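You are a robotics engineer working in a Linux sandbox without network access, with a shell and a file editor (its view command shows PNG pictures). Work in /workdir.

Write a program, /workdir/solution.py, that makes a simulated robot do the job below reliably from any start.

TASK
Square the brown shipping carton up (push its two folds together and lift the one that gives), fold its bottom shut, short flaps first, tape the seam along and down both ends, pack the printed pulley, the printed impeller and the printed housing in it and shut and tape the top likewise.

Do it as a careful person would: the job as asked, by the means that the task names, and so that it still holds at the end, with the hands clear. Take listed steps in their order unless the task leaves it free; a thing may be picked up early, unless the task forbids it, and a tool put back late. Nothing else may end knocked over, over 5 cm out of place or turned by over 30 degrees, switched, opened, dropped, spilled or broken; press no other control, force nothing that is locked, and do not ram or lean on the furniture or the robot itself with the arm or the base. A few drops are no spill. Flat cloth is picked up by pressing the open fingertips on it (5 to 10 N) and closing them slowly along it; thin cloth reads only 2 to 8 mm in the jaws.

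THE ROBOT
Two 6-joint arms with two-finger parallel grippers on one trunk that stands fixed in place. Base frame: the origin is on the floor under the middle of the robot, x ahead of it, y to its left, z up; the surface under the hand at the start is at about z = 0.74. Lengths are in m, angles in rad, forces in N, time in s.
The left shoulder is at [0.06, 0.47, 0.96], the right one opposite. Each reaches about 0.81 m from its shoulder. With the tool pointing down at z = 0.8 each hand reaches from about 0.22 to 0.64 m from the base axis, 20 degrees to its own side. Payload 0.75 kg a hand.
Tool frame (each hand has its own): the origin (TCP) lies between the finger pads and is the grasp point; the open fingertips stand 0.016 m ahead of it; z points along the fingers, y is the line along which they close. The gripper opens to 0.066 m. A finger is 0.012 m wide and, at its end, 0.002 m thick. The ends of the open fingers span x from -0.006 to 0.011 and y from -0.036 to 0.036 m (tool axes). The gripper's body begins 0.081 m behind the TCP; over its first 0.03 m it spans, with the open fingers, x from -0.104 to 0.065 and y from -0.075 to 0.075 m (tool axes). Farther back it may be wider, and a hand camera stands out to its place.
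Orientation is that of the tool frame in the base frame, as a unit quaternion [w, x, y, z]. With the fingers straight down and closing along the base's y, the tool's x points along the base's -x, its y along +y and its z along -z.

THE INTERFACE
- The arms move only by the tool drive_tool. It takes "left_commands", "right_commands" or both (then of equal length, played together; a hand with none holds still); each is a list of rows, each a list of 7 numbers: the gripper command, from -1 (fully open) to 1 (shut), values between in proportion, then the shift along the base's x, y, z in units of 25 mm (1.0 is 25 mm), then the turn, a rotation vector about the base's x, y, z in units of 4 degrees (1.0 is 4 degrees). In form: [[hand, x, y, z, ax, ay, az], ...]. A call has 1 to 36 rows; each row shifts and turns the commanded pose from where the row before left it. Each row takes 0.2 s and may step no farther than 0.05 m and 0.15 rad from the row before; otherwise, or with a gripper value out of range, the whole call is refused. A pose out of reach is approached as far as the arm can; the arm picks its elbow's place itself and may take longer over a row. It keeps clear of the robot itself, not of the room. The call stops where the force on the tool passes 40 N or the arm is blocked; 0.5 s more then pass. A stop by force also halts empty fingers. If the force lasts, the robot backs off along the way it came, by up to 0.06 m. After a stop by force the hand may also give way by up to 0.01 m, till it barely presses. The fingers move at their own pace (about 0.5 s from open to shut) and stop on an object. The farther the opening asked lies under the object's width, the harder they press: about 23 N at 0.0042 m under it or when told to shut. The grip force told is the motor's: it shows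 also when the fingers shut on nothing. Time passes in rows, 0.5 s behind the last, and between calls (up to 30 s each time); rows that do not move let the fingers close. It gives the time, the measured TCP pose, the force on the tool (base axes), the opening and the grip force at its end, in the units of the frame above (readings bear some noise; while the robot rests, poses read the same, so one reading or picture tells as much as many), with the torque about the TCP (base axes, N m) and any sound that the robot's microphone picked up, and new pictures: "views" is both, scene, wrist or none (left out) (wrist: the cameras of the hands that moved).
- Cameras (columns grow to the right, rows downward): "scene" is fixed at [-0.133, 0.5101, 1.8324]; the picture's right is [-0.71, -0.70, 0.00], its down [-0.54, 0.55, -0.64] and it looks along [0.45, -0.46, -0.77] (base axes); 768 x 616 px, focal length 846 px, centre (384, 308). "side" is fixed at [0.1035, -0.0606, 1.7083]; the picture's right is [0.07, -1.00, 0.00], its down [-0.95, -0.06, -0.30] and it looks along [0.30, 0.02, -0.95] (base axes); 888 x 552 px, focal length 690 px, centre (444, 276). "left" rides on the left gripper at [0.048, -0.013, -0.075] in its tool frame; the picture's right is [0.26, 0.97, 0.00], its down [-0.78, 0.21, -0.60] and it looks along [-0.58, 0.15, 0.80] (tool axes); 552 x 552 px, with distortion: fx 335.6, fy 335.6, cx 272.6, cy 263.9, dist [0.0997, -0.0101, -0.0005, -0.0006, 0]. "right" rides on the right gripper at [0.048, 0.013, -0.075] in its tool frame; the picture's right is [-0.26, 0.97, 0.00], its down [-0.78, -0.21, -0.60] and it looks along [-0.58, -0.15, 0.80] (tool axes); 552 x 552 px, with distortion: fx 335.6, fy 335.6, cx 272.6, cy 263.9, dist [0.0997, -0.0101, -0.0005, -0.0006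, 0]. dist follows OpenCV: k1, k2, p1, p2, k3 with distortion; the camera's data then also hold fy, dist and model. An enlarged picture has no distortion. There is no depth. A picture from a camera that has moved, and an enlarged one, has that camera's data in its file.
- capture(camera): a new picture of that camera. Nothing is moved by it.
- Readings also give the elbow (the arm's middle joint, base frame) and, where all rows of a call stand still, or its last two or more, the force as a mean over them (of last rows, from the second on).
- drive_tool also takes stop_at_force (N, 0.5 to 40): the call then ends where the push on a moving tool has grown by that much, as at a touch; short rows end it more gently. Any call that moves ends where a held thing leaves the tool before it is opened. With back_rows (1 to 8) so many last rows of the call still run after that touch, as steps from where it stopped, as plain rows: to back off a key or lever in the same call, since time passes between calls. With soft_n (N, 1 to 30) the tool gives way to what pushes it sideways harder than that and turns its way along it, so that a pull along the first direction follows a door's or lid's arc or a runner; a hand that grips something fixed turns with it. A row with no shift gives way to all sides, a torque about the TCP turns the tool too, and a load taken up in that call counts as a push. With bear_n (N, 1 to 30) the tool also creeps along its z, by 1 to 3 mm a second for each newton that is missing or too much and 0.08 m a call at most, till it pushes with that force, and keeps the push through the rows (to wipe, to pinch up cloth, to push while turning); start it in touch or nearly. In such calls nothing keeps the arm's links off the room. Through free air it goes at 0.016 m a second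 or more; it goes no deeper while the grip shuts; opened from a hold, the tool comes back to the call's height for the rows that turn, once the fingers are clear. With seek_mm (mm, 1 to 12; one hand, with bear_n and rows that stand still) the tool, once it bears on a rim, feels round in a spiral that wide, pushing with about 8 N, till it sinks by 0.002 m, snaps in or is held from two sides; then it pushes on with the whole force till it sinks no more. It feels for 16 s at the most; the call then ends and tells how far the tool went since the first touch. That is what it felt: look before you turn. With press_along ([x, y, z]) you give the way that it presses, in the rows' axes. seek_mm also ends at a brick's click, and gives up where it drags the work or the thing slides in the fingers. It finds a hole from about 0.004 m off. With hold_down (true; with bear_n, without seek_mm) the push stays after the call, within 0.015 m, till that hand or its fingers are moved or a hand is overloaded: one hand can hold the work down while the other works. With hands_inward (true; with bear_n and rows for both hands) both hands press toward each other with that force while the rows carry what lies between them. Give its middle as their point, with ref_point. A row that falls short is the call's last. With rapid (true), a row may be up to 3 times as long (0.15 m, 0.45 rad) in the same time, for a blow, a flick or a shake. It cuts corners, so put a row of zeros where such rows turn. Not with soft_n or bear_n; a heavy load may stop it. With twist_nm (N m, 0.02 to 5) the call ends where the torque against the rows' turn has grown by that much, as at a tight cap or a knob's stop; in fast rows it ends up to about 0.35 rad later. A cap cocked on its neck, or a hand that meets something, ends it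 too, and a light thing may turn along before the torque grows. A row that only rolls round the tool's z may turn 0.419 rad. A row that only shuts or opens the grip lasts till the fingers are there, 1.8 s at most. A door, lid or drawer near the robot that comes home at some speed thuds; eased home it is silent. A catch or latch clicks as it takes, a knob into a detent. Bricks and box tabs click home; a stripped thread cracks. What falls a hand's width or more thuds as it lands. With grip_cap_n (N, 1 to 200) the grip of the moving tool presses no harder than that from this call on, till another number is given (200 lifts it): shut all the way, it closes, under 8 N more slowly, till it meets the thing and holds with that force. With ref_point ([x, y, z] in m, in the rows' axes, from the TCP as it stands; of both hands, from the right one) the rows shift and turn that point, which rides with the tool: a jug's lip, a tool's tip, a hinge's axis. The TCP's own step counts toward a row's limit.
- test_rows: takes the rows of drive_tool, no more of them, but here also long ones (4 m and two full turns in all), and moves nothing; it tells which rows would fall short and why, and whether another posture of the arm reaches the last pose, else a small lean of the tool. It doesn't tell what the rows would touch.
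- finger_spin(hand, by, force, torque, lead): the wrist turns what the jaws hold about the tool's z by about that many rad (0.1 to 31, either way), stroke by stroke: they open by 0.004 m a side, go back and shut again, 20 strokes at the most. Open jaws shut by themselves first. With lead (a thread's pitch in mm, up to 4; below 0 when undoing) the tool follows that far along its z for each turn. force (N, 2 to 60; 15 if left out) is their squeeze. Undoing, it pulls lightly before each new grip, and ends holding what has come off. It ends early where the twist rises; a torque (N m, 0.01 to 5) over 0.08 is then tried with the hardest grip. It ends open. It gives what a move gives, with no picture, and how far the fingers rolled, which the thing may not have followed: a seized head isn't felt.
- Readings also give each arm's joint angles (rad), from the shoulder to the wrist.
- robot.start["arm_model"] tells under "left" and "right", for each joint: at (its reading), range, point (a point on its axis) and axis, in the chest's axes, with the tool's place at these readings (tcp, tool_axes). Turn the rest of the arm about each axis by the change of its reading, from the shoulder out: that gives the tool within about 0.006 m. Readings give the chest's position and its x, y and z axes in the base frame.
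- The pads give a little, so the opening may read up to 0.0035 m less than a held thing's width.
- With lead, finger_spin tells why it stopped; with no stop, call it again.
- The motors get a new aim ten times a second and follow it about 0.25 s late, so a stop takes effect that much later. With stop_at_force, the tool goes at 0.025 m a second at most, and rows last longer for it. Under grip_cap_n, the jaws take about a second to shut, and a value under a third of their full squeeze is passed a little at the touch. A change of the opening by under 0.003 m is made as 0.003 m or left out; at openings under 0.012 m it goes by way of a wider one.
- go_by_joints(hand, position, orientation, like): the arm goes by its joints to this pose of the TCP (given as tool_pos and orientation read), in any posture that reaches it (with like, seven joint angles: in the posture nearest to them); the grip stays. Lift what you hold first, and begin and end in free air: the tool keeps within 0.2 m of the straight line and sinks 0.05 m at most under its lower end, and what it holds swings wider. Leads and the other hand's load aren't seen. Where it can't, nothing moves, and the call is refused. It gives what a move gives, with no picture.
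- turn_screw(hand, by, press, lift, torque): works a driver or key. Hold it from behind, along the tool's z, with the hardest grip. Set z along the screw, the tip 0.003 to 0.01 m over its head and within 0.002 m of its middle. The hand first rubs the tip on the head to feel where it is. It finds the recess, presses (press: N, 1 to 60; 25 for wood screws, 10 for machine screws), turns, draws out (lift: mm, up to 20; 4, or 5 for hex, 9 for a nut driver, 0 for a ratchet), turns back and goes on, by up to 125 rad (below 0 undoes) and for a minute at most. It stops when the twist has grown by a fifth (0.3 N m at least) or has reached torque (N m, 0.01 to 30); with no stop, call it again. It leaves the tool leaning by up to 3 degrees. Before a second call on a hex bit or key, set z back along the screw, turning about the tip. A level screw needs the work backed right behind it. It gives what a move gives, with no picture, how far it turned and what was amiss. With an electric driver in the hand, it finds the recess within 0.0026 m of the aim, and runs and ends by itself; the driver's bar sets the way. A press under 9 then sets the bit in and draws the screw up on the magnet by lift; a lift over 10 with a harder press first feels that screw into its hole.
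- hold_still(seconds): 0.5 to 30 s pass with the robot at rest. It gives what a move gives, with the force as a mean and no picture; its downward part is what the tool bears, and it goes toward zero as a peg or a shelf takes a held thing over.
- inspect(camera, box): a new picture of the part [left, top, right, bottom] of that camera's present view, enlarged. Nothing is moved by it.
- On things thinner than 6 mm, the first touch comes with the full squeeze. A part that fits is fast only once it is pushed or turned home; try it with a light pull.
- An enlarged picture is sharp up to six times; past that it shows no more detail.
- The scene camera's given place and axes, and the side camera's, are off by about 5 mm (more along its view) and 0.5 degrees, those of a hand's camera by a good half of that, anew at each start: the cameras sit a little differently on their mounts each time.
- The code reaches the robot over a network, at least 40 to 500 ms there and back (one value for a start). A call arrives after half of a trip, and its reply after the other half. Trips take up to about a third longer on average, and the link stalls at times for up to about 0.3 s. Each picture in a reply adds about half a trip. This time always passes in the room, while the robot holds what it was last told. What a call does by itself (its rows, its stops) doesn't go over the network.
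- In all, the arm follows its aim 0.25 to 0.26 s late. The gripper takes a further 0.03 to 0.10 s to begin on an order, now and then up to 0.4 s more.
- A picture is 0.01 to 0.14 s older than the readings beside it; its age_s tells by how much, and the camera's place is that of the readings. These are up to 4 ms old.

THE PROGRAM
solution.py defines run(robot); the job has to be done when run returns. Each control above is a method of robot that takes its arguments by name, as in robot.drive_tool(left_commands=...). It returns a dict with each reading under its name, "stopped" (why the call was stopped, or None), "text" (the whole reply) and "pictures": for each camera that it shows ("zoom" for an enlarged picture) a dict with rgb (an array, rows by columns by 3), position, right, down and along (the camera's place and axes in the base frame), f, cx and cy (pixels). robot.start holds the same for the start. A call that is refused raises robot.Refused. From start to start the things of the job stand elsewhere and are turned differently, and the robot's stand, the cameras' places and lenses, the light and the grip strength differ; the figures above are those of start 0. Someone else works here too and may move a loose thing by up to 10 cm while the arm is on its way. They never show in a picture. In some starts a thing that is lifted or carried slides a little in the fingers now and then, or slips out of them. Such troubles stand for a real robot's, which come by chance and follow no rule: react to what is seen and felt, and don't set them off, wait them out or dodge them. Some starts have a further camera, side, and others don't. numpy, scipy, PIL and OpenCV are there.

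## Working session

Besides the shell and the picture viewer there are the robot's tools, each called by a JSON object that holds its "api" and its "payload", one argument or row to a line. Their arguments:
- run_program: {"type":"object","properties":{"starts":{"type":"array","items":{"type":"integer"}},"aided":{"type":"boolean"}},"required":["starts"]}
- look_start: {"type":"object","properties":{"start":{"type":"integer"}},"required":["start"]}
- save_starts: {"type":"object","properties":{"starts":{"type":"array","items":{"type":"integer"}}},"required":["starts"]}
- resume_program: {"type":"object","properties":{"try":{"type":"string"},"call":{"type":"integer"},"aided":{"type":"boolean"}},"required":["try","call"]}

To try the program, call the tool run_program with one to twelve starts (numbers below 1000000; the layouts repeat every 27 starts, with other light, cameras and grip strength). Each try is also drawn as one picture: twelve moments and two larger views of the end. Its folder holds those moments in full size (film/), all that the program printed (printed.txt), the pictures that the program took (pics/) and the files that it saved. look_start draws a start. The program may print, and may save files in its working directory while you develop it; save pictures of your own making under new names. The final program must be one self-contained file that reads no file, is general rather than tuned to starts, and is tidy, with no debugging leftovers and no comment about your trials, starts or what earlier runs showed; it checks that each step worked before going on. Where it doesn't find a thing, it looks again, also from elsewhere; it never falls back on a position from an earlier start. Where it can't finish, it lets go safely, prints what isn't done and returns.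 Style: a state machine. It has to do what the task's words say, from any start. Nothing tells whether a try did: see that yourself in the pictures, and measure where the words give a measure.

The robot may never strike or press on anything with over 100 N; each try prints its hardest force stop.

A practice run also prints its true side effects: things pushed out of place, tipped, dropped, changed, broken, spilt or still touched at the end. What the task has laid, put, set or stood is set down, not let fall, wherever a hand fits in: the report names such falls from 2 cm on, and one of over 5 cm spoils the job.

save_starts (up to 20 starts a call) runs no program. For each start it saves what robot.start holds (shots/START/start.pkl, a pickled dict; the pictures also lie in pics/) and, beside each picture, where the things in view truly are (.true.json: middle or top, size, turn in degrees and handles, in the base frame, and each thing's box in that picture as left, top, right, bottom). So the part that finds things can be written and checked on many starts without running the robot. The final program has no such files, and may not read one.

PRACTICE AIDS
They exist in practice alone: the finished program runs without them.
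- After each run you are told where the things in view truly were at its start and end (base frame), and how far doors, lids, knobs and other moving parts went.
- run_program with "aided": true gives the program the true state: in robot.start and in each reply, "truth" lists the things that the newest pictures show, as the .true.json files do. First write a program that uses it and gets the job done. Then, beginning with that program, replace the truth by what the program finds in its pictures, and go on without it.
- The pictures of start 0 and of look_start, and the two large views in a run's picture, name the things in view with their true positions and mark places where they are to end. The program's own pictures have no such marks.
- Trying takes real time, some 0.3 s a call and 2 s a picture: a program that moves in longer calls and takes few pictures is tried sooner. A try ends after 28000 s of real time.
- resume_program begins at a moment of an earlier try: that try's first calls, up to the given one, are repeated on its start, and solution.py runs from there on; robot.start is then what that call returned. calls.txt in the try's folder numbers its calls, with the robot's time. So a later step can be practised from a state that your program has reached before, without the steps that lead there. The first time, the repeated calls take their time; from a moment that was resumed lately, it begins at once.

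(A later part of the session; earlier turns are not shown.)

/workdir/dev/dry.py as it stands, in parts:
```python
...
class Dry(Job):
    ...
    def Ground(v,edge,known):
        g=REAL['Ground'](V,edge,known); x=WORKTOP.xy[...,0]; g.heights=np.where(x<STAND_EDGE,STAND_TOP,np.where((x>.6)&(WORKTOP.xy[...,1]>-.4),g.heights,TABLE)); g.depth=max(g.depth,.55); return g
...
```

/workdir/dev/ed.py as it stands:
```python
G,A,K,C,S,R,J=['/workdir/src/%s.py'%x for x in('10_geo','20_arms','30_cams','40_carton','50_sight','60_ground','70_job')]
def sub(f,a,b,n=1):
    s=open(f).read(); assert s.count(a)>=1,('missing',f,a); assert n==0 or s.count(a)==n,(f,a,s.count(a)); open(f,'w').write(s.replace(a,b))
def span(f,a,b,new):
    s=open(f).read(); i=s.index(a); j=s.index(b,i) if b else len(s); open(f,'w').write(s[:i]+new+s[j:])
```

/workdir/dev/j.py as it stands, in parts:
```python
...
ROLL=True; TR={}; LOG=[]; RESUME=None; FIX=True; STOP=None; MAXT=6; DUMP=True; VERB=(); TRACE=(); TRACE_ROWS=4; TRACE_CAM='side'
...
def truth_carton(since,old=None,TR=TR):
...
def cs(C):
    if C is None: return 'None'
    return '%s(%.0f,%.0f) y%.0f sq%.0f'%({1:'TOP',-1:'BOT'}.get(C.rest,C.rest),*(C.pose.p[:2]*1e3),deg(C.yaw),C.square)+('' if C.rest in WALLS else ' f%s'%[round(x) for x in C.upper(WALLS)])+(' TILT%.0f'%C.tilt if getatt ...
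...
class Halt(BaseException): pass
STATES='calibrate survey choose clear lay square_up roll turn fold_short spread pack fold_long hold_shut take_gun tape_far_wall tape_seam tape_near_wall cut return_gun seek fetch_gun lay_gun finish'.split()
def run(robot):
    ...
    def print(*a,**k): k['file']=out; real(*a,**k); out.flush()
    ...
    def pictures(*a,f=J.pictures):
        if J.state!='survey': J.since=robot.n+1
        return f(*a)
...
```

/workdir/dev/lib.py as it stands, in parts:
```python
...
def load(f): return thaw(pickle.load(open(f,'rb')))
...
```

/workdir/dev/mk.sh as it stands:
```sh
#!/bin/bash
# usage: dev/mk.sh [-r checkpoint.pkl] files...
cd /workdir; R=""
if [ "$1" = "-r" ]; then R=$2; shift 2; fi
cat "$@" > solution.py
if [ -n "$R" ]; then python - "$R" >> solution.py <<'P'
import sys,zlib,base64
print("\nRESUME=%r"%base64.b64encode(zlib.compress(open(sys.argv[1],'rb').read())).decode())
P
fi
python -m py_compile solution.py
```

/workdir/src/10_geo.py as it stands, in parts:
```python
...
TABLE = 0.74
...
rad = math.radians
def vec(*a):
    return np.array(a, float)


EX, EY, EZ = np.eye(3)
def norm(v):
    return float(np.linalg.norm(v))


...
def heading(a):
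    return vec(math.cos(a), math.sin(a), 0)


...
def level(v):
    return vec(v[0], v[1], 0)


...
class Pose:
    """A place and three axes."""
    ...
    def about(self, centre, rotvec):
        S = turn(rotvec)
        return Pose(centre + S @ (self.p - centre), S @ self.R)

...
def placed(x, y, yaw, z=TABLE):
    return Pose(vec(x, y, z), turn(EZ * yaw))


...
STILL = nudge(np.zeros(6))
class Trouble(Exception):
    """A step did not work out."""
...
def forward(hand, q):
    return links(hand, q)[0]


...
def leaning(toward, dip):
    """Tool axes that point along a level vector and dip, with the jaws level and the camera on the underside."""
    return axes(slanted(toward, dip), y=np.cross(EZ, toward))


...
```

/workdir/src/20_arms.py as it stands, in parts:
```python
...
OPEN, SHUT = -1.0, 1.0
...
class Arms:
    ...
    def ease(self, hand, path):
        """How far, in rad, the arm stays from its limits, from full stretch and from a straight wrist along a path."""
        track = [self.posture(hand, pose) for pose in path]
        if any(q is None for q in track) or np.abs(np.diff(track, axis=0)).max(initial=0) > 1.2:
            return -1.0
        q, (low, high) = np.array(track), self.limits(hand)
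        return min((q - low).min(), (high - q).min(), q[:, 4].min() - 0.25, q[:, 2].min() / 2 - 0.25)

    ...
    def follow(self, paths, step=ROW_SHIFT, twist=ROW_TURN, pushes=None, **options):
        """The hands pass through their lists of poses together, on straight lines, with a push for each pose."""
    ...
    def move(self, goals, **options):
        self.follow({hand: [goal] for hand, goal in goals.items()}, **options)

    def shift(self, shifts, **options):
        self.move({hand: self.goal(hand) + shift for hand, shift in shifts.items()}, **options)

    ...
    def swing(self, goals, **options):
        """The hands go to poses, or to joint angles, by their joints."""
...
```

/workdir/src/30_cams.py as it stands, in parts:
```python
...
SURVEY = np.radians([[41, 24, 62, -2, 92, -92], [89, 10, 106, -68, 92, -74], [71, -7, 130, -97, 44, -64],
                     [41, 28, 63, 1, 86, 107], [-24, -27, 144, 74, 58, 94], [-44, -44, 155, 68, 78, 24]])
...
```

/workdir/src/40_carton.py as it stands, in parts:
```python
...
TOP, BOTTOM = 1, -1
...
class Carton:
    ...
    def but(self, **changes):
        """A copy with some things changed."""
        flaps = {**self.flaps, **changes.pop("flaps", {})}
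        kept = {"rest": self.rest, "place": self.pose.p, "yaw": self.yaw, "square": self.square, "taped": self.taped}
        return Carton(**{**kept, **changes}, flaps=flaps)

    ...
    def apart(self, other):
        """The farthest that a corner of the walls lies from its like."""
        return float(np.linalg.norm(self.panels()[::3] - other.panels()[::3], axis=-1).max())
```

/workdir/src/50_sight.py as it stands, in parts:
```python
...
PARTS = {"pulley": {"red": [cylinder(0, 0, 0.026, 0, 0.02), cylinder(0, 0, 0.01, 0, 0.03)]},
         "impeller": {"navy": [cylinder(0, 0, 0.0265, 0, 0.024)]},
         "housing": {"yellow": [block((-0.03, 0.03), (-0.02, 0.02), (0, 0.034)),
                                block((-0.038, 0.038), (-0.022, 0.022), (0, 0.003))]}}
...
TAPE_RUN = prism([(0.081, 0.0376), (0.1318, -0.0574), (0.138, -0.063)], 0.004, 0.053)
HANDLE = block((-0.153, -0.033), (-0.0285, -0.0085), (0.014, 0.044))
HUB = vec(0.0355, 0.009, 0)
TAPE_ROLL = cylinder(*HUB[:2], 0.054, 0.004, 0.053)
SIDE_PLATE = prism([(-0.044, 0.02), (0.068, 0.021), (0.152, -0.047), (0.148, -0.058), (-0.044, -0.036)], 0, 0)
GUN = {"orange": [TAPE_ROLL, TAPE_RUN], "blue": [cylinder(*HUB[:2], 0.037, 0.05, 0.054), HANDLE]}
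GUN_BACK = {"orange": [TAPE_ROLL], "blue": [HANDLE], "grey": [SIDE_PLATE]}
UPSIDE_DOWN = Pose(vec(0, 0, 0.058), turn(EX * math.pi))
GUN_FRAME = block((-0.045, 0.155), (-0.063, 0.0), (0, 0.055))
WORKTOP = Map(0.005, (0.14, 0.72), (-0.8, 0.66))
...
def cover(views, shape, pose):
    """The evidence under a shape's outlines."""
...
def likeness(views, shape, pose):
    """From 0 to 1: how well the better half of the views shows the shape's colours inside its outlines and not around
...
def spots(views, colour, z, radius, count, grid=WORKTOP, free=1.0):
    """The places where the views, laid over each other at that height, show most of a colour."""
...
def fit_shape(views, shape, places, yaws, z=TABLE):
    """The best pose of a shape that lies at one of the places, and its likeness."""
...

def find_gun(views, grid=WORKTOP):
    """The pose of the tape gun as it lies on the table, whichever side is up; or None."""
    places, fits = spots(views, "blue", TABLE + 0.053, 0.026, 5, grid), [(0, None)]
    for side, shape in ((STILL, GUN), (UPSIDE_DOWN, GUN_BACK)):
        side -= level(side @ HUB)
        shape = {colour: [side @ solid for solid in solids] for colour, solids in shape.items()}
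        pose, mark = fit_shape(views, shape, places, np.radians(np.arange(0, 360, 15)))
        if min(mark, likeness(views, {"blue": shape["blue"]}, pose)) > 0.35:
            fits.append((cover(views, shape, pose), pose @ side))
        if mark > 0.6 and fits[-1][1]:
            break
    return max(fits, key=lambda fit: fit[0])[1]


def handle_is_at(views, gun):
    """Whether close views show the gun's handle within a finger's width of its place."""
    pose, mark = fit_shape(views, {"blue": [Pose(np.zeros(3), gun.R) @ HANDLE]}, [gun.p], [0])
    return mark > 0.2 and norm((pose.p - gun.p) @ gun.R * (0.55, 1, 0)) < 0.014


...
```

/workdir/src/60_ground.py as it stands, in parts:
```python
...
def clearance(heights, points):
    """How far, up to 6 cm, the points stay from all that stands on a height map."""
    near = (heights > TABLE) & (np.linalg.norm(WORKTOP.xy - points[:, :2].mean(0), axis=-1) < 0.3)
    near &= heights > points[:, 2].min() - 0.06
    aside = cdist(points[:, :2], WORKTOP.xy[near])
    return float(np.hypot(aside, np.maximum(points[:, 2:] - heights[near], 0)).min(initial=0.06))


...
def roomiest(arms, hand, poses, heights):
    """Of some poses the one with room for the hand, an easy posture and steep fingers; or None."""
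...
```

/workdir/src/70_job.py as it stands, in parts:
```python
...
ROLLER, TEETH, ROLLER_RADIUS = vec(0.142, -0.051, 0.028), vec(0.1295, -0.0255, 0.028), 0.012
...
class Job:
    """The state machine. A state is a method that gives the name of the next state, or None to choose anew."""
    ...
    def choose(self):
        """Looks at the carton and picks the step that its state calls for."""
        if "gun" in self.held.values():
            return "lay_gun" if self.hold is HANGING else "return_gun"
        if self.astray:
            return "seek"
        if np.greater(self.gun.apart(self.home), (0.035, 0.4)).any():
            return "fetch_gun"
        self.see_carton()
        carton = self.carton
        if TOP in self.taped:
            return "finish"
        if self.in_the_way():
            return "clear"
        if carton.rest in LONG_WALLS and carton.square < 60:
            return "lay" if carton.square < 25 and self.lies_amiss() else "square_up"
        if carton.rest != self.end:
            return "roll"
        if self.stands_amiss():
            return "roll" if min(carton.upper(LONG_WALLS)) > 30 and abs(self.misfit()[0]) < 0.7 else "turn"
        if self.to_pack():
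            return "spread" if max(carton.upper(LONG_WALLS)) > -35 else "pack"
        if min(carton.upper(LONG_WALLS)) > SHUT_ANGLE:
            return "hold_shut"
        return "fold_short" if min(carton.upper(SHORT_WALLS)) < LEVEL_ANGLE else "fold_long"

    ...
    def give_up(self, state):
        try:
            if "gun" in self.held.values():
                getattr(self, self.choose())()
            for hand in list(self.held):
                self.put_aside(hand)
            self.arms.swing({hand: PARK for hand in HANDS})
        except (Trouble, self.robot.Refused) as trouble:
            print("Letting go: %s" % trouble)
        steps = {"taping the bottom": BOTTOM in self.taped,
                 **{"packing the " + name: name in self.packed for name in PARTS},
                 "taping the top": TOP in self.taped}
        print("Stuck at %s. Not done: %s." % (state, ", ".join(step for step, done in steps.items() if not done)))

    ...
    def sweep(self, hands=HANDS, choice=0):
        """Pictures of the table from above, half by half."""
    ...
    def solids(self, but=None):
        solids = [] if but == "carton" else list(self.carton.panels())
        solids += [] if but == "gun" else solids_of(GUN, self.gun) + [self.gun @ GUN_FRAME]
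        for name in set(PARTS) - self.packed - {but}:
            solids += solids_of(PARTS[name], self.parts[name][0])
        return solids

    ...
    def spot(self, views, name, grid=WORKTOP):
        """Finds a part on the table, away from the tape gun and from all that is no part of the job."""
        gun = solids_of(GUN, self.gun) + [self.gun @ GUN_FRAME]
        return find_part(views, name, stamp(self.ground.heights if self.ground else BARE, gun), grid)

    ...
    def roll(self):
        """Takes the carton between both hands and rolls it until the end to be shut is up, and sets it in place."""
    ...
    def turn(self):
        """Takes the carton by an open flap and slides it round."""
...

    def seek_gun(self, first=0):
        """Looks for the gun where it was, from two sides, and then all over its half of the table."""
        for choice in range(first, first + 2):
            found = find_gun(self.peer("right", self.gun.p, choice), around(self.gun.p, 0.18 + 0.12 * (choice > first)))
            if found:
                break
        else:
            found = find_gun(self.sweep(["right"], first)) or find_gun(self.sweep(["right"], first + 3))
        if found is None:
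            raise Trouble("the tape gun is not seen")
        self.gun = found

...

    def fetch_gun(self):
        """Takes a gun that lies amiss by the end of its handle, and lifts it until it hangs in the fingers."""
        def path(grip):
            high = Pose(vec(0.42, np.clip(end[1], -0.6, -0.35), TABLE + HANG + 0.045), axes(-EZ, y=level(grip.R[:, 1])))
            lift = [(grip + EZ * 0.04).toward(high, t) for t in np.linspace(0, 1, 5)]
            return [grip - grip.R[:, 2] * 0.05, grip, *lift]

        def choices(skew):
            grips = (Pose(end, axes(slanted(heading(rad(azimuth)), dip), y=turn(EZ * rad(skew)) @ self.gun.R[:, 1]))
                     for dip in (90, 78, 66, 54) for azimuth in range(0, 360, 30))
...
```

```bash
cd /workdir && sed -n '/def ease/,/def miss/p;/def above/,$p' src/20_arms.py | head -150; sed -n '/^class Pose/,/^def wrap/p' src/10_geo.py | head -110; sed -n '/^class View/,/^class Cal/p' src/30_cams.py | grep -n "def \|colour" 
```

```text
    def ease(self, hand, path):
        """How far, in rad, the arm stays from its limits, from full stretch and from a straight wrist along a path."""
        track = [self.posture(hand, pose) for pose in path]
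        if any(q is None for q in track) or np.abs(np.diff(track, axis=0)).max(initial=0) > 1.2:
            return -1.0
        q, (low, high) = np.array(track), self.limits(hand)
        return min((q - low).min(), (high - q).min(), q[:, 4].min() - 0.25, q[:, 2].min() / 2 - 0.25)

    def above(self, hand, pose, height):
    def above(self, hand, pose, height):
        """The pose raised by so much, or by as much of it as the arm reaches with ease."""
        """The pose raised by so much, or by as much of it as the arm reaches with ease."""
        raised = (pose + EZ * rise for rise in np.linspace(height, 0, 9))
        raised = (pose + EZ * rise for rise in np.linspace(height, 0, 9))
        return next((high for high in raised if self.ease(hand, [high]) > 0), pose)
        return next((high for high in raised if self.ease(hand, [high]) > 0), pose)


    def play(self, tracks, push=None, rest=0, **options):
    def play(self, tracks, push=None, rest=0, **options):
        """Plays lists of joint angles, one a row, while the pushes change to those given."""
        """Plays lists of joint angles, one a row, while the pushes change to those given."""
        moving = max(len(track) for track in tracks.values())
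        moving = max(len(track) for track in tracks.values())
        ramps = {hand: (push or {}).get(hand, self.push[hand]) for hand in tracks}
        ramps = {hand: (push or {}).get(hand, self.push[hand]) for hand in tracks}
        ramps = {hand: ramp if np.ndim(ramp) == 2 else np.linspace(self.push[hand], ramp, moving + 1)[1:]
        ramps = {hand: ramp if np.ndim(ramp) == 2 else np.linspace(self.push[hand], ramp, moving + 1)[1:]
                 for hand, ramp in ramps.items()}
                 for hand, ramp in ramps.items()}
        for first in range(0, moving + rest, ROWS):
        for first in range(0, moving + rest, ROWS):
            commands = {}
            commands = {}
            for hand, track in tracks.items():
            for hand, track in tracks.items():
                rows = commands[hand + "_commands"] = []
                rows = commands[hand + "_commands"] = []
                for i in range(first, min(moving + rest, first + ROWS)):
                for i in range(first, min(moving + rest, first + ROWS)):
                    self.advance(hand, track[min(i, len(track) - 1)], ramps[hand][min(i, moving - 1)])
                    self.advance(hand, track[min(i, len(track) - 1)], ramps[hand][min(i, moving - 1)])
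                    was, now = self.sent[hand], self.command(hand)
                    was, now = self.sent[hand], self.command(hand)
                    shift, angle = was.apart(now)
                    shift, angle = was.apart(now)
                    self.sent[hand] = now = was.toward(now, 1 / max(1, shift / 0.0495, angle / 0.149))
                    self.sent[hand] = now = was.toward(now, 1 / max(1, shift / 0.0495, angle / 0.149))
                    rows.append([self.grip[hand], *((now.p - was.p) / 0.025).tolist(),
                    rows.append([self.grip[hand], *((now.p - was.p) / 0.025).tolist(),
                                 *(turn_of(now.R @ was.R.T) / rad(4)).tolist()])
                                 *(turn_of(now.R @ was.R.T) / rad(4)).tolist()])
            self.reading = self.robot.drive_tool(**commands, **options)
            self.reading = self.robot.drive_tool(**commands, **options)
            self.check(tracks)
            self.check(tracks)


    def follow(self, paths, step=ROW_SHIFT, twist=ROW_TURN, pushes=None, **options):
    def follow(self, paths, step=ROW_SHIFT, twist=ROW_TURN, pushes=None, **options):
        """The hands pass through their lists of poses together, on straight lines, with a push for each pose."""
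        """The hands pass through their lists of poses together, on straight lines, with a push for each pose."""
        last = {hand: self.goal(hand) for hand in paths}
        last = {hand: self.goal(hand) for hand in paths}
        tracks, ramps = {hand: [] for hand in paths}, {hand: [self.push[hand]] for hand in pushes or ()}
        tracks, ramps = {hand: [] for hand in paths}, {hand: [self.push[hand]] for hand in pushes or ()}
        for i in range(max(len(path) for path in paths.values())):
        for i in range(max(len(path) for path in paths.values())):
            goals = {hand: path[min(i, len(path) - 1)] for hand, path in paths.items()}
            goals = {hand: path[min(i, len(path) - 1)] for hand, path in paths.items()}
            spans = [last[hand].apart(goals[hand]) for hand in paths]
            spans = [last[hand].apart(goals[hand]) for hand in paths]
            count = max(1, *(math.ceil(max(shift / step, angle / twist)) for shift, angle in spans))
            count = max(1, *(math.ceil(max(shift / step, angle / twist)) for shift, angle in spans))
            for count in (count, 2 * count, 3 * count):  # near a straight wrist the joints need more time
            for count in (count, 2 * count, 3 * count):  # near a straight wrist the joints need more time
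                legs = {hand: [self.solve(hand, last[hand].toward(goals[hand], k / count)) for k in range(count + 1)]
                legs = {hand: [self.solve(hand, last[hand].toward(goals[hand], k / count)) for k in range(count + 1)]
                        for hand in paths}
                        for hand in paths}
                if np.abs(np.diff(list(legs.values()), axis=1)).max() < 0.3:
                if np.abs(np.diff(list(legs.values()), axis=1)).max() < 0.3:
                    break
                    break
            for hand in paths:
            for hand in paths:
                tracks[hand] += legs[hand][1:]
                tracks[hand] += legs[hand][1:]
            for hand, ramp in ramps.items():
            for hand, ramp in ramps.items():
                ramp += list(np.linspace(ramp[-1], pushes[hand][i], count + 1)[1:])
                ramp += list(np.linspace(ramp[-1], pushes[hand][i], count + 1)[1:])
            last = goals
            last = goals
        if pushes:
        if pushes:
            options["push"] = {hand: ramp[1:] for hand, ramp in ramps.items()}
            options["push"] = {hand: ramp[1:] for hand, ramp in ramps.items()}
        self.play(tracks, **options)
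        self.play(tracks, **options)


    def move(self, goals, **options):
    def move(self, goals, **options):
        self.follow({hand: [goal] for hand, goal in goals.items()}, **options)
        self.follow({hand: [goal] for hand, goal in goals.items()}, **options)


    def shift(self, shifts, **options):
    def shift(self, shifts, **options):
        self.move({hand: self.goal(hand) + shift for hand, shift in shifts.items()}, **options)
        self.move({hand: self.goal(hand) + shift for hand, shift in shifts.items()}, **options)


    def route(self, hand, goal, beside):
    def route(self, hand, goal, beside):
        """A way by the joints while the other hand takes the way beside it; it arches to keep clear of things."""
        """A way by the joints while the other hand takes the way beside it; it arches to keep clear of things."""
        start, end = self.aim[hand], self.solve(hand, goal) if isinstance(goal, Pose) else goal
        start, end = self.aim[hand], self.solve(hand, goal) if isinstance(goal, Pose) else goal
        crowding, ts, options = self.crowding(hand), np.linspace(0, 1, len(beside))[:, None], []
        crowding, ts, options = self.crowding(hand), np.linspace(0, 1, len(beside))[:, None], []
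        others = [forward(OTHER[hand], q) for q in beside[1:-1]]
        others = [forward(OTHER[hand], q) for q in beside[1:-1]]
        for arch in ARCHES:
        for arch in ARCHES:
            way = np.clip(start + ts * (end - start) - np.sin(ts * math.pi) * arch, *self.limits(hand))
            way = np.clip(start + ts * (end - start) - np.sin(ts * math.pi) * arch, *self.limits(hand))
            cost = sum(crowding(forward(hand, q), other) for q, other in zip(way[1:-1], others))
            cost = sum(crowding(forward(hand, q), other) for q, other in zip(way[1:-1], others))
            options.append((cost + 0.01 * norm(arch), way))
            options.append((cost + 0.01 * norm(arch), way))
            if cost < 0.001 or norm(end - start) < 0.05:
            if cost < 0.001 or norm(end - start) < 0.05:
                break
                break
        return min(options, key=lambda option: option[0])[1]
        return min(options, key=lambda option: option[0])[1]


    def swing(self, goals, **options):
    def swing(self, goals, **options):
        """The hands go to poses, or to joint angles, by their joints."""
        """The hands go to poses, or to joint angles, by their joints."""
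        ways, effort = {hand: np.tile(self.aim[hand], (21, 1)) for hand in HANDS}, np.full(20, 1e-6)
        ways, effort = {hand: np.tile(self.aim[hand], (21, 1)) for hand in HANDS}, np.full(20, 1e-6)
        for hand in list(goals) * len(goals):
        for hand in list(goals) * len(goals):
            ways[hand] = self.route(hand, goals[hand], ways[OTHER[hand]])
            ways[hand] = self.route(hand, goals[hand], ways[OTHER[hand]])
class Pose:
    """A place and three axes."""

    def __init__(self, p, R):
        self.p, self.R = np.asarray(p, float), np.asarray(R, float)

    def __matmul__(self, other):
        if isinstance(other, Pose):
            return Pose(self.p + self.R @ other.p, self.R @ other.R)
        return self.p + np.asarray(other, float) @ self.R.T

    def __add__(self, shift):
        return Pose(self.p + shift, self.R)

    def __sub__(self, shift):
        return Pose(self.p - shift, self.R)

    def inverse(self):
        return Pose(-self.R.T @ self.p, self.R.T)

    def about(self, centre, rotvec):
        S = turn(rotvec)
        return Pose(centre + S @ (self.p - centre), S @ self.R)

    def toward(self, other, t):
        return Pose(self.p + t * (other.p - self.p), turn(t * turn_of(other.R @ self.R.T)) @ self.R)

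    def apart(self, other):
        return norm(other.p - self.p), norm(turn_of(other.R @ self.R.T))


def placed(x, y, yaw, z=TABLE):
    return Pose(vec(x, y, z), turn(EZ * yaw))


def nudge(values):
    """A small motion, given as a shift and a rotation vector in one row."""
    return Pose(values[:3], turn(values[3:]))


STILL = nudge(np.zeros(6))


class Trouble(Exception):
    """A step did not work out."""


# -------------------------------------------------------------- kinematics

SHOULDER = {hand: vec(0.06, 0.47 * SIDE[hand], 0.96) for hand in HANDS}
UPPER_ARM, ELBOW_SET, FOREARM, WRIST = math.hypot(0.3, 0.06), math.atan2(0.06, 0.3), 0.3, 0.2
JOINT_RANGE = np.array([[-3.05, 3.05], [-1.81, 1.22], [0.035, 3.10], [-3.05, 3.05], [-1.83, 2.19], [-3.05, 3.05]])
FLANGE = np.array([[0, 0, 1.0], [0, 1, 0], [-1, 0, 0]])


def links(hand, q):
    """The tool's pose, the elbow and the wrist at these joint angles."""
    s = -SIDE[hand]
    waist = turn(EZ * s * q[0])
    elbow = SHOULDER[hand] + waist @ turn(EY * (q[1] + ELBOW_SET)) @ EZ * UPPER_ARM
    forearm = waist @ turn(EY * (q[1] + q[2] - math.pi / 2))
    wrist = elbow + forearm @ EX * FOREARM
    tool = forearm @ turn(EX * s * q[3]) @ turn(EY * q[4]) @ turn(EX * s * q[5])
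    return Pose(wrist + tool @ EX * WRIST, tool @ FLANGE), elbow, wrist


def forward(hand, q):
    return links(hand, q)[0]


def inverse(hand, pose):
    """Joint angles for a pose (elbow up, wrist bent forward), or None if the arm is too short."""
    s = -SIDE[hand]
    d = pose.p - pose.R[:, 2] * WRIST - SHOULDER[hand]
    span, out = norm(d), math.hypot(d[0], d[1])
    c = (UPPER_ARM ** 2 + span ** 2 - FOREARM ** 2) / (2 * UPPER_ARM * span)
    if abs(c) > 1:
        return None
    waist, lean = math.atan2(d[1], d[0]), math.atan2(out, d[2]) - math.acos(c)
    dip = math.atan2(UPPER_ARM * math.cos(lean) - d[2], out - UPPER_ARM * math.sin(lean))
    M = (turn(EZ * waist) @ turn(EY * dip)).T @ pose.R @ FLANGE.T
    return vec(s * waist, lean - ELBOW_SET, dip - lean + ELBOW_SET + math.pi / 2, s * math.atan2(M[1, 0], -M[2, 0]),
               math.acos(np.clip(M[0, 0], -1, 1)), s * math.atan2(M[0, 1], M[0, 2]))


def tip_at(point, R, corner=(0, 0, 0)):
    """The pose with these axes that has the fingertip, or a corner so far beside it, at the point."""
    return Pose(point - R @ (EZ * TIP + corner), R)


def leaning(toward, dip):
    """Tool axes that point along a level vector and dip, with the jaws level and the camera on the underside."""
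    return axes(slanted(toward, dip), y=np.cross(EZ, toward))


def block(us, vs, zs):
    return np.array([[u, v, z] for u in us for v in vs for z in zs])


def hand_solids(gap):
    """Convex solids in the tool's axes: the two fingers, their rail, the two boxes on it and the wrist."""
    def finger(side):
        cuts = (TIP, 0.006, 0.002), (0, 0.008, 0.01), (-0.045, 0.025, 0.033)
        return np.concatenate([block((-half, half), side * (gap / 2 + vec(0, thick)), [z]) for z, half, thick in cuts])

    return [finger(1), finger(-1),
            block((-0.022, 0.022), (-0.078, 0, 0.078), (-0.075, -0.11)),
            block((0.035, 0.065), (-0.03, 0.03), (-0.07, -0.1)),
            block((-0.11, -0.05), (-0.021, 0.021), (-0.085, -0.14)),
            block((-0.03, 0.03), (-0.03, 0.03), (-0.045, -0.2))]
4:    def __init__(self, name, picture, arms, edge=0.0):
19:    def correct(self, arms, mounts):
27:    def pixel(self, points):
33:    def ray(self, pixels):
37:    def sample(self, image, points, blend=cv2.INTER_LINEAR):
42:    def mask(self, colour):
43:        """1 where the picture has that colour, else 0."""
44:        if colour not in self.layers:
47:            if colour == "grey":
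50:                low, high, least = COLOURS[colour]
52:            if colour == "surely table":  # card in a blue light has the table's hue, but is hardly greener than grey
55:            if colour == "brown":  # in a strong light card looks grey, which can be told only against the table
58:            self.layers[colour] = fits.astype(np.float32)
59:        return self.layers[colour]
61:    def backdrop(self):
66:    def clear(self):
75:    def evidence(self, colour):
76:        """How much each pixel speaks for a thing of that colour: the table rules it out, anything else may hide it."""
77:        if ("for", colour) not in self.layers:
78:            doubt, seen, clear = 0.15, self.mask(colour), self.clear()
79:            if colour == "brown":  # the robot and the floor round the table may look like card too
83:            self.layers["for", colour] = (1 + doubt) * seen - (1 - doubt) * self.mask("surely table") * clear - doubt
84:        return self.layers["for", colour]
86:    def slopes(self):
87:        """The products xx, xy and yy of the picture's slopes in colour."""
95:    def outline(self, solids, margin=0):
112:    def __init__(self, cell, xs=(0.12, 0.84), ys=(-0.8, 0.7)):
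116:    def at(self, z):
119:    def index(self, point):
124:def box_kernel(n):
```

```bash
cd /workdir && cp -r src bak/src_083 && export OMP_NUM_THREADS=1 && python - <<'E'
exec(open('dev/ed.py').read())
sub(S,'''UPSIDE_DOWN = Pose(vec(0, 0, 0.058), turn(EX * math.pi))
GUN_FRAME''','''GUN_EDGE = {"orange": [TAPE_ROLL, TAPE_RUN], "blue": [HANDLE]}
UPSIDE_DOWN = Pose(vec(0, 0, 0.058), turn(EX * math.pi))
ROLL_DOWN = Pose(vec(0, 0, 0.049), turn(-EY * rad(22)) @ turn(-EX * math.pi / 2))
ROLL_UP = Pose(vec(0, 0, 0.046), turn(-EY * rad(7)) @ turn(EX * math.pi / 2))
GUN_FRAME''')
sub(S,'HUB = vec(0.0355, 0.009, 0)','HUB = vec(0.0355, 0.009, 0.028)')
span(S,'def find_gun(','def handle_is_at','''def find_gun(views, grid=WORKTOP):
    """The pose of the tape gun on the table, whether it lies on one of its sides or stands on edge; or None."""
    places = {colour: spots(views, colour, TABLE + 0.053, 0.026, 5, grid) for colour in ("blue", "orange")}
    fits = [(0, None)]
    for side, shape, clue, least in ((STILL, GUN, "blue", 0.35), (UPSIDE_DOWN, GUN_BACK, "blue", 0.35),
                                     (ROLL_DOWN, GUN_EDGE, "orange", 0.4), (ROLL_UP, GUN_EDGE, "orange", 0.4)):
        side -= level(side @ HUB)
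        shape = {colour: [side @ solid for solid in solids] for colour, solids in shape.items()}
        pose, mark = fit_shape(views, shape, places[clue], np.radians(np.arange(0, 360, 15)))
        if min(mark, likeness(views, {"blue": shape["blue"]}, pose)) > least:
            fits.append((cover(views, shape, pose), pose @ side))
        if mark > 0.6 and fits[-1][1] and shape is not GUN_EDGE:
            break
    return max(fits, key=lambda fit: fit[0])[1]


'''.replace(' and shape is not GUN_EDGE',' and clue == "blue"'))
sub(J,'''            return "fetch_gun"
''','''            return "fetch_gun" if abs(self.gun.R[2, 2]) > 0.5 else "topple_gun"
''')
sub(J,'''    def fetch_gun(self):
''','''    def topple_gun(self):
        """Tips a gun that stands on edge over onto its side, with the shut fingers at the top of the roll."""
        def room(way):
            fallen = self.gun.about(level(hub) + EZ * TABLE + way * 0.025, np.cross(EZ, way) * math.pi / 2)
            free = clearance(heights, fallen @ np.concatenate([GUN_FRAME, TAPE_ROLL, HANDLE]))
            return min(free, 0.02) - 0.1 * norm(fallen @ HUB - self.home @ HUB)

        def path(start):
            return [start + EZ * 0.09, start, start + way * 0.085, start + way * 0.05 + EZ * 0.09]

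        arms, hub, heights = self.arms, self.gun @ HUB, self.heights("gun")
        way = max((self.gun.R[:, 2] * side for side in (1, -1)), key=room)
        starts = (Pose(hub - way * 0.065 + EZ * 0.04, leaning(heading(rad(azimuth)), dip))
                  for dip in (90, 75, 60) for azimuth in range(0, 360, 30))
        start = roomiest(arms, "right", [pose for pose in starts if arms.ease("right", path(pose)) > 0], self.heights())
        if start is None:
            raise Trouble("the tape gun is out of reach")
        hover, *stroke, away = path(start)
        arms.grip["right"] = SHUT
        arms.swing({"right": hover})
        arms.follow({"right": stroke}, step=0.012)
        arms.move({"right": away})
        self.gun += way * 0.05
        self.astray.add("gun")

    def fetch_gun(self):
''')
sub(J,'''        steps = {"taping the bottom": BOTTOM in self.taped,
                 **{"packing the " + name: name in self.packed for name in PARTS},
                 "taping the top": TOP in self.taped}
''','''        taped = self.expected.taped if self.expected else self.taped
        steps = {"taping the bottom": BOTTOM in taped,
                 **{"packing the " + name: name in self.packed for name in PARTS},
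                 "taping the top": TOP in taped,
                 "putting the tape gun back": not self.home or not self.gun_lies_amiss()}
''')
sub(J,'''        if np.greater(self.gun.apart(self.home), (0.035, 0.4)).any():
''','''        if self.gun_lies_amiss():
''')
sub(J,'''    def seek_gun(self, first=0):
''','''    def gun_lies_amiss(self):
        return np.greater(self.gun.apart(self.home), (0.035, 0.4)).any()

    def seek_gun(self, first=0):
''')
E
grep -n "HUB" src/*.py; sed -i 's/seek fetch_gun/seek topple_gun fetch_gun/' dev/j.py; sed -n 29,62p src/20_arms.py; sed -n '/^class Carton/,/def panels/p' src/40_carton.py | head -50
python - <<'E'
exec(open('/workdir/dev/lib.py').read())
for s in (ROLL_DOWN,ROLL_UP): print([round((s@x)[:,2].min(),4) for x in (TAPE_ROLL,HANDLE,TAPE_RUN,SIDE_PLATE)], s@ROLLER, s@HUB)
print([forward('right',q).p for q in SURVEY])
print(len(glob.glob('/workdir/runs/*/gun_*.pkl')))
E
```

```text
src/50_sight.py:20:HUB = vec(0.0355, 0.009, 0.028)
src/50_sight.py:21:TAPE_ROLL = cylinder(*HUB[:2], 0.054, 0.004, 0.053)
src/50_sight.py:23:GUN = {"orange": [TAPE_ROLL, TAPE_RUN], "blue": [cylinder(*HUB[:2], 0.037, 0.05, 0.054), HANDLE]}
src/50_sight.py:142:        side -= level(side @ HUB)
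src/70_job.py:1007:            return min(free, 0.02) - 0.1 * norm(fallen @ HUB - self.home @ HUB)
src/70_job.py:1012:        arms, hub, heights = self.arms, self.gun @ HUB, self.heights("gun")

    def __init__(self, robot, crowding):
        self.robot, self.reading, self.crowding = robot, robot.start, crowding
        self.zero, self.stand = {hand: np.zeros(6) for hand in HANDS}, {hand: STILL for hand in HANDS}
        self.grip = {hand: OPEN if self.gap(hand) > 0.06 else SHUT for hand in HANDS}
        self.sent, self.aim, self.lead, self.trim, self.push = {}, {}, {}, {}, {}
        self.contact, self.load = {}, {}
        for hand in HANDS:
            self.unload(hand)
            self.restart(hand)

    def unload(self, hand):
        """The hand bears no weight, and touches with its fingertips."""
        self.load[hand], self.contact[hand] = (0.0, np.zeros(3)), EZ * TIP

    def restart(self, hand):
        """The robot's command has fallen back to about where the hand is."""
        self.sent[hand], self.aim[hand] = self.told_pose(hand), self.joints(hand)
        self.lead[hand], self.trim[hand], self.push[hand] = np.zeros(6), np.zeros(6), np.zeros(3)

    def give(self, hand):
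        return torques(hand, self.aim[hand], self.push[hand], self.contact[hand], *self.load[hand]) / STIFFNESS

    def command(self, hand):
        """The pose to ask for, so that the joints get to their aim and the hand pushes as it should."""
        return forward(hand, self.aim[hand] - self.zero[hand] + self.lead[hand] + self.trim[hand] + self.give(hand))

    def advance(self, hand, q, push):
        """Takes a new aim and push. Friction works against the way in which either changes."""
        step, give = q - self.aim[hand], self.give(hand)
        self.aim[hand], self.push[hand] = q, push
        self.lead[hand] = np.clip(self.lead[hand] + 4 * step + self.give(hand) - give, -DRAG, DRAG)
        self.trim[hand] = self.trim[hand] * math.exp(-norm(step) / 0.7)

class Carton:
    """The carton's place and shape. Its x runs to the left wall, y to the back wall and z to the top flaps.

    It rests with one end up (TOP or BOTTOM), or lies with a wall down. The angle between the front and the left
    wall is its square; a flap's angle is 0 in line with its wall and 90 when shut. Both are in degrees.
    """

    def __init__(self, rest, place, yaw, square=90.0, flaps=None, taped=()):
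        self.rest, self.yaw, self.square, self.taped = rest, yaw, square, taped
        self.flaps = {key: 90.0 if key[1] in taped else (flaps or {}).get(key, 0.0)
                      for key in itertools.product(WALLS, (TOP, BOTTOM))}
        if rest in WALLS:
            middle, along, out, _ = self.wall(rest)
            R, height = np.array([along, np.cross(-out, along), -out]), middle @ out + CARD / 2
        else:
            R = np.diag([1.0, rest, rest])
            height = max(CREASE[wall] + max(FLAP * math.cos(rad(self.flaps[wall, -rest])), CARD / 2) for wall in WALLS)
        self.pose = Pose(vec(place[0], place[1], TABLE + height), turn(EZ * yaw) @ R)

    def but(self, **changes):
        """A copy with some things changed."""
        flaps = {**self.flaps, **changes.pop("flaps", {})}
        kept = {"rest": self.rest, "place": self.pose.p, "yaw": self.yaw, "square": self.square, "taped": self.taped}
        return Carton(**{**kept, **changes}, flaps=flaps)

    def moved(self, motion):
        """The carton as it comes to rest after this motion."""
        pose = motion @ self.pose
        downs = {**{wall: self.wall(wall)[2] for wall in WALLS}, TOP: -EZ, BOTTOM: EZ}
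        rest = min(downs, key=lambda key: pose.R[2] @ downs[key])
        along = pose.R @ (self.wall(rest)[1] if rest in WALLS else EX)
        return self.but(rest=rest, place=pose.p, yaw=bearing(along))

    def wall(self, name):
        """A wall's middle, its level direction and its outward normal in the carton's axes, and its length."""
        slant = vec(-math.cos(rad(self.square)), math.sin(rad(self.square)), 0)
        sign = 1 if name in ("front", "left") else -1
        if name in LONG_WALLS:
            middle, along, length = -sign * slant * WIDE / 2, sign * EX, LONG
        else:
            middle, along, length = sign * EX * LONG / 2, sign * slant, WIDE
        out = vec(along[1], -along[0], 0)
        return middle + out * CARD / 2, along, out, length

    def hinge(self, name):
        """The middle of the crease of a wall's upper flap, and the wall's outward normal."""
        middle, _, out, _ = self.wall(name)
        return self.pose @ (middle + EZ * self.rest * CREASE[name]), self.pose.R @ out

    def seam(self):
[np.float64(0.0001), np.float64(-0.0004), np.float64(0.0445), np.float64(0.014)] [0.113 0.028 0.149] [0.036 0.028 0.054]
[np.float64(0.0057), np.float64(-0.0009), np.float64(0.0003), np.float64(0.0049)] [ 0.147 -0.028  0.013] [ 0.034 -0.028  0.059]
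[array([ 0.429, -0.158,  1.031]), array([ 0.251, -0.132,  1.049]), array([ 0.322, -0.132,  1.038]), array([ 0.438, -0.137,  0.992]), array([ 0.362, -0.426,  1.029]), array([ 0.278, -0.428,  1.027])]
410
```

```bash
cd /workdir && export OMP_NUM_THREADS=1 && cat > dev/x_edge.py <<'E'
FIX=False; MAXT=6; ROLL=0
def STOP(J,name): return name in('roll','turn','clear')
def calibrate(self,f=Job.calibrate):
    self.fixed=['scene','side']; self.arms.shift({'right':EZ*.01}); return f(self)
Job.calibrate=calibrate
def survey(self):
    views=self.pictures(())+self.sweep()
    self.gun=find_gun(views)
    t=TR['blue tape gun']; print(t)
    self.home=placed(.474,-.435,rad(8))+vec(0,0,0)
    self.carton=truth_carton(0).but(taped=(BOTTOM,)); print(cs(self.carton))
    self.gun=self.gun or placed(.52,-.47,rad(173))
    self.parts={name:self.spot(views,name) for name in PARTS}
    self.ground=Ground(views,self.edge,self.solids()); self.astray={'gun'}
Job.survey=survey
E
cat > dev/gunreg.py <<'E'
exec(open('/workdir/dev/lib.py').read())
import random,time
fs=sorted(glob.glob('/workdir/runs/0[6-8]*/gun_*.pkl')); random.seed(1); random.shuffle(fs); n=0
for f in fs:
    try: d=load(f)
    except Exception as e: print('skip',f,e); continue
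    t=time.time(); r=find_gun(d['views'],*d['args']); o=d['result']; n+=1
    if (r is None)!=(o is None) or r and np.greater(r.apart(o),(.004,.05)).any(): print(f[14:],d['state'],'was',o and (o.p,o.R[2]),'now',r and (r.p,r.R[2]),d['TR'].get('blue tape gun',{}).get('tilt'),flush=True)
    if n%25==0: print(n,'of',len(fs),flush=True)
E
(nohup python dev/gunreg.py > /tmp/gunreg.txt 2>&1 &) ; dev/mk.sh src/*.py dev/j.py dev/x_edge.py; ls runs/083_start406/; python - <<'E'
import pickle,glob
f=sorted(glob.glob('/workdir/runs/07[467]*/gun_*.pkl'))
for x in f[:3]:
    d=pickle.load(open(x,'rb')); print(d['result'], d['TR']['blue tape gun'])
E
```

```text
calls.txt
film
film.png
pics
printed.txt
solution.py
Traceback (most recent call last):
  File "<stdin>", line 4, in <module>
KeyError: 'blue tape gun'
```

```bash
cd /workdir && python - <<'E'
import pickle,glob,numpy as np
n=0
for x in sorted(glob.glob('/workdir/runs/*/gun_*.pkl'))[::-1]:
    d=pickle.load(open(x,'rb')); t=d['TR'].get('blue tape gun')
    if t and d['state']=='survey' and d['result']:
        print(x,np.round((np.array(t['centre'])-d['result']['p'])@d['result']['R'],3),t['yaw'],np.degrees(np.arctan2(d['result']['R'][1,0],d['result']['R'][0,0]))); n+=1
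        if n>3: break
E
cat /tmp/gunreg.txt
```

```text
/workdir/runs/070_start208/gun_031.pkl [ 0.003 -0.004  0.029] 4.0 4.583662361046586
/workdir/runs/070_start207/gun_031.pkl [ 0.003 -0.004  0.029] 15.0 14.999999999999998
/workdir/runs/070_start205/gun_031.pkl [-0.011 -0.004  0.029] 9.0 8.12450645843012
/workdir/runs/070_start203/gun_031.pkl [-0.007 -0.003  0.029] -5.0 -4.583662361046586
```

{"api": "resume_program", "payload": {
  "try": "083_start406",
  "call": 308,
  "aided": true
}}

```text
start 406: the program ran to its end; ended at 773 s after 96 calls; force stops 0; side effects: none; picture: runs/084_start406/film.png
truly, at the start (base frame, m): brown shipping carton middle [0.42, -0.045, 0.742], turned -90.0 degrees; printed pulley middle [0.415, 0.139, 0.755], turned -135.0 degrees; brown shipping carton inside top [0.375, -0.045, 0.818], turned -90.0 degrees; printed impeller middle [0.436, 0.26, 0.754], turned 36.0 degrees; printed housing middle [0.33, 0.195, 0.757], turned -102.0 degrees; brown shipping carton front bottom flap middle [0.331, -0.045, 0.742], turned to 0.0 degrees (shut 90.0, open 0.0); brown shipping carton left bottom flap middle [0.335, -0.01, 0.748], turned to 0.0 degrees (shut 90.0, open 0.0); brown shipping carton back bottom flap middle [0.331, -0.195, 0.751], turned to 0.0 degrees (shut 90.0, open 0.0); brown shipping carton left wall middle [0.42, -0.01, 0.748], turned to 2.0 degrees (shut 90.0, open 0.0); brown shipping carton back wall middle [0.42, -0.195, 0.751], turned to 178.0 degrees (shut 90.0, open 0.0); brown shipping carton left top flap middle [0.505, -0.01, 0.748], turned to 0.0 degrees (shut 90.0, open 0.0); brown shipping carton front top flap middle [0.509, -0.045, 0.742], turned to 0.0 degrees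 (shut 90.0, open 0.0); brown shipping carton back top flap middle [0.509, -0.195, 0.751], turned to 0.0 degrees (shut 90.0, open 0.0); red scrap tray middle [0.54, 0.43, 0.754], turned -90.0 degrees; blue tape gun middle [0.474, -0.435, 0.769], turned 8.0 degrees
truly, at the end (base frame, m): brown shipping carton middle [0.362, 0.028, 0.866], turned 180.0 degrees; printed pulley middle [0.324, 0.426, 0.755], turned -121.0 degrees; brown shipping carton inside top [0.362, -0.049, 0.911], turned 180.0 degrees; printed impeller middle [0.346, 0.337, 0.754], turned 21.0 degrees; printed housing middle [0.43, 0.359, 0.757], turned -106.0 degrees; thumb nut middle [0.474, 0.637, 0.834], turned -90.0 degrees; blue tape gun middle [0.527, -0.449, 0.789], turned 169.0 degrees; idler lever middle [0.472, 0.678, 0.811], turned -90.0 degrees; extruder cover middle [0.49, 0.68, 0.831], turned -90.0 degrees; brown shipping carton back wall middle [0.356, -0.126, 0.866], turned to 92.4 degrees (shut 90.0, open 0.0); brown shipping carton back bottom flap middle [0.356, -0.088, 0.917], turned to 90.1 degrees (shut 90.0, open 0.0); red scrap tray middle [0.54, 0.43, 0.754], turned -90.0 degrees
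truly, parts that move: brown shipping carton front bottom flap turns from 90 (shut) to 0 (open) degrees: 0 at the start, 0 to 90.4 on the way, 90.3 at the end; brown shipping carton left bottom flap turns from 90 (shut) to 0 (open) degrees: 0 at the start, 0 to 170.2 on the way, 90.2 at the end; brown shipping carton back bottom flap turns from 90 (shut) to 0 (open) degrees: 0 at the start, 0 to 90.4 on the way, 90.1 at the end; brown shipping carton left wall turns from 90 (shut) to 0 (open) degrees: 2 at the start, 2 to 135 on the way, 87.6 at the end; brown shipping carton back wall turns from 90 (shut) to 0 (open) degrees: 178 at the start, 45 to 178 on the way, 92.4 at the end; brown shipping carton left top flap turns from 90 (shut) to 0 (open) degrees: 0 at the start, 0 to 0 on the way, 0 at the end; brown shipping carton front top flap turns from 90 (shut) to 0 (open) degrees: 0 at the start, -0.2 to 3.8 on the way, 2 at the end; brown shipping carton back top flap turns from 90 (shut) to 0 (open) degrees: 0 at the start, -2.1 to 1.7 on the way, -0.6 at the end
END choose #96 t=773 troubles 0
```

```bash
cd /workdir; cat runs/084_start406/log.txt; cat /tmp/gunreg.txt; ls runs/084_start406
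```

```text
>calibrate #0 t=487
>survey #12 t=522
    gun #32 (array([ 563., -429.]), 174.3) | true ([0.556, -0.46, 0.789], 173.0, 90)
{'name': 'blue tape gun', 'centre': [0.556, -0.46, 0.789], 'size': [0.307, 0.125, 0.058], 'yaw': 173.0, 'tilt': 90, 'foot_top_z': [0.676, 0.903], 'handles': [[0.649, -0.471, 0.772]], 'call': 29}
BOT(359,-49) y0 sq88 f[90, 90, 90, 90]
    pulley #32 [328. 426.] err [4. 0.] False  
    impeller #32 [349. 339.] err [3. 2.] False  
    housing #32 [434. 360.] err [4. 1.] 0  
>seek #32 t=556
    gun #36 (array([ 561., -432.]), 176.6) | true ([0.556, -0.46, 0.789], 173.0, 90)
>topple_gun #36 t=583
>seek #39 t=600
    gun #43 (array([ 573., -391.]), 160.4) | true ([0.562, -0.423, 0.789], 160.0, 90)
>topple_gun #43 t=604
>seek #46 t=620
    gun #50 (array([ 553., -436.]), 177.7) | true ([0.549, -0.466, 0.789], 176.0, 90)
>topple_gun #50 t=624
>seek #53 t=641
    gun #57 (array([ 563., -397.]), 163.9) | true ([0.553, -0.427, 0.789], 162.0, 90)
>topple_gun #57 t=644
>seek #60 t=662
    gun #64 (array([ 546., -441.]), 180.0) | true ([0.542, -0.473, 0.789], 179.0, 90)
>topple_gun #64 t=666
>seek #67 t=683
    gun #71 (array([ 550., -413.]), 169.6) | true ([0.542, -0.444, 0.789], 168.0, 90)
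>topple_gun #71 t=686
>seek #74 t=704
    gun #78 (array([ 568., -371.]), 153.4) | true ([0.553, -0.402, 0.789], 153.0, 90)
>topple_gun #78 t=707
>seek #81 t=726
    gun #85 (array([ 541., -416.]), 169.6) | true ([0.534, -0.446, 0.789], 167.0, 90)
>topple_gun #85 t=730
>seek #88 t=747
    gun #92 (array([ 558., -376.]), 153.4) | true ([0.544, -0.409, 0.789], 153.0, 90)
>topple_gun #92 t=751
Stuck at seek. Not done: packing the pulley, packing the impeller, packing the housing, taping the top, putting the tape gun back.
END #96 t=773 cpu=93 mem=450
071_start215/gun_733.pkl take_gun was None now (array([ 0.663, -0.407,  0.798]), array([ 0.,  0., -1.])) None
25 of 379
071_start215/gun_691.pkl take_gun was None now (array([ 0.665, -0.408,  0.798]), array([ 0.,  0., -1.])) None
50 of 379
063_start123/gun_718.pkl take_gun was (array([ 0.465, -0.508,  0.74 ]), array([0., 0., 1.])) now (array([ 0.42 , -0.488,  0.74 ]), array([0., 0., 1.])) 0
75 of 379
100 of 379
125 of 379
071_start215/gun_737.pkl take_gun was None now (array([ 0.665, -0.408,  0.798]), array([ 0.,  0., -1.])) None
150 of 379
071_start215/gun_751.pkl take_gun was (array([ 0.664, -0.41 ,  0.74 ]), array([0., 0., 1.])) now (array([ 0.664, -0.408,  0.798]), array([ 0.,  0., -1.])) None
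071_start215/gun_695.pkl take_gun was None now (array([ 0.702, -0.384,  0.786]), array([0.122, 0.993, 0.   ])) None
175 of 379
063_start123/gun_637.pkl take_gun was (array([ 0.48 , -0.508,  0.74 ]), array([0., 0., 1.])) now (array([ 0.499, -0.497,  0.74 ]), array([0., 0., 1.])) 0
200 of 379
071_start215/gun_741.pkl take_gun was None now (array([ 0.702, -0.383,  0.786]), array([0.122, 0.993, 0.   ])) None
071_start215/gun_687.pkl take_gun was None now (array([ 0.664, -0.407,  0.798]), array([ 0.,  0., -1.])) None
225 of 379
063_start123/gun_728.pkl take_gun was (array([ 0.42, -0.49,  0.74]), array([0., 0., 1.])) now (array([ 0.421, -0.467,  0.786]), array([0.122, 0.993, 0.   ])) 0
250 of 379
275 of 379
300 of 379
325 of 379
calls.txt
ck_012_survey.pkl
ck_032_choose.pkl
ck_032_seek.pkl
ck_036_choose.pkl
ck_036_topple_gun.pkl
ck_039_choose.pkl
ck_039_seek.pkl
ck_043_choose.pkl
ck_043_topple_gun.pkl
ck_046_choose.pkl
ck_046_seek.pkl
ck_050_choose.pkl
ck_050_topple_gun.pkl
ck_053_choose.pkl
ck_053_seek.pkl
ck_057_choose.pkl
ck_057_topple_gun.pkl
ck_060_choose.pkl
ck_060_seek.pkl
ck_064_choose.pkl
ck_064_topple_gun.pkl
ck_067_choose.pkl
ck_067_seek.pkl
ck_071_choose.pkl
ck_071_topple_gun.pkl
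ck_074_choose.pkl
ck_074_seek.pkl
ck_078_choose.pkl
ck_078_topple_gun.pkl
ck_081_choose.pkl
ck_081_seek.pkl
ck_085_choose.pkl
ck_085_topple_gun.pkl
ck_088_choose.pkl
ck_088_seek.pkl
ck_092_choose.pkl
ck_092_topple_gun.pkl
ck_095_choose.pkl
film
film.png
gun_032.pkl
gun_036.pkl
gun_043.pkl
gun_050.pkl
gun_057.pkl
gun_064.pkl
gun_071.pkl
gun_078.pkl
gun_085.pkl
gun_092.pkl
log.pkl
log.txt
phousing_032.pkl
pics
pimpeller_032.pkl
ppulley_032.pkl
printed.txt
solution.py
```

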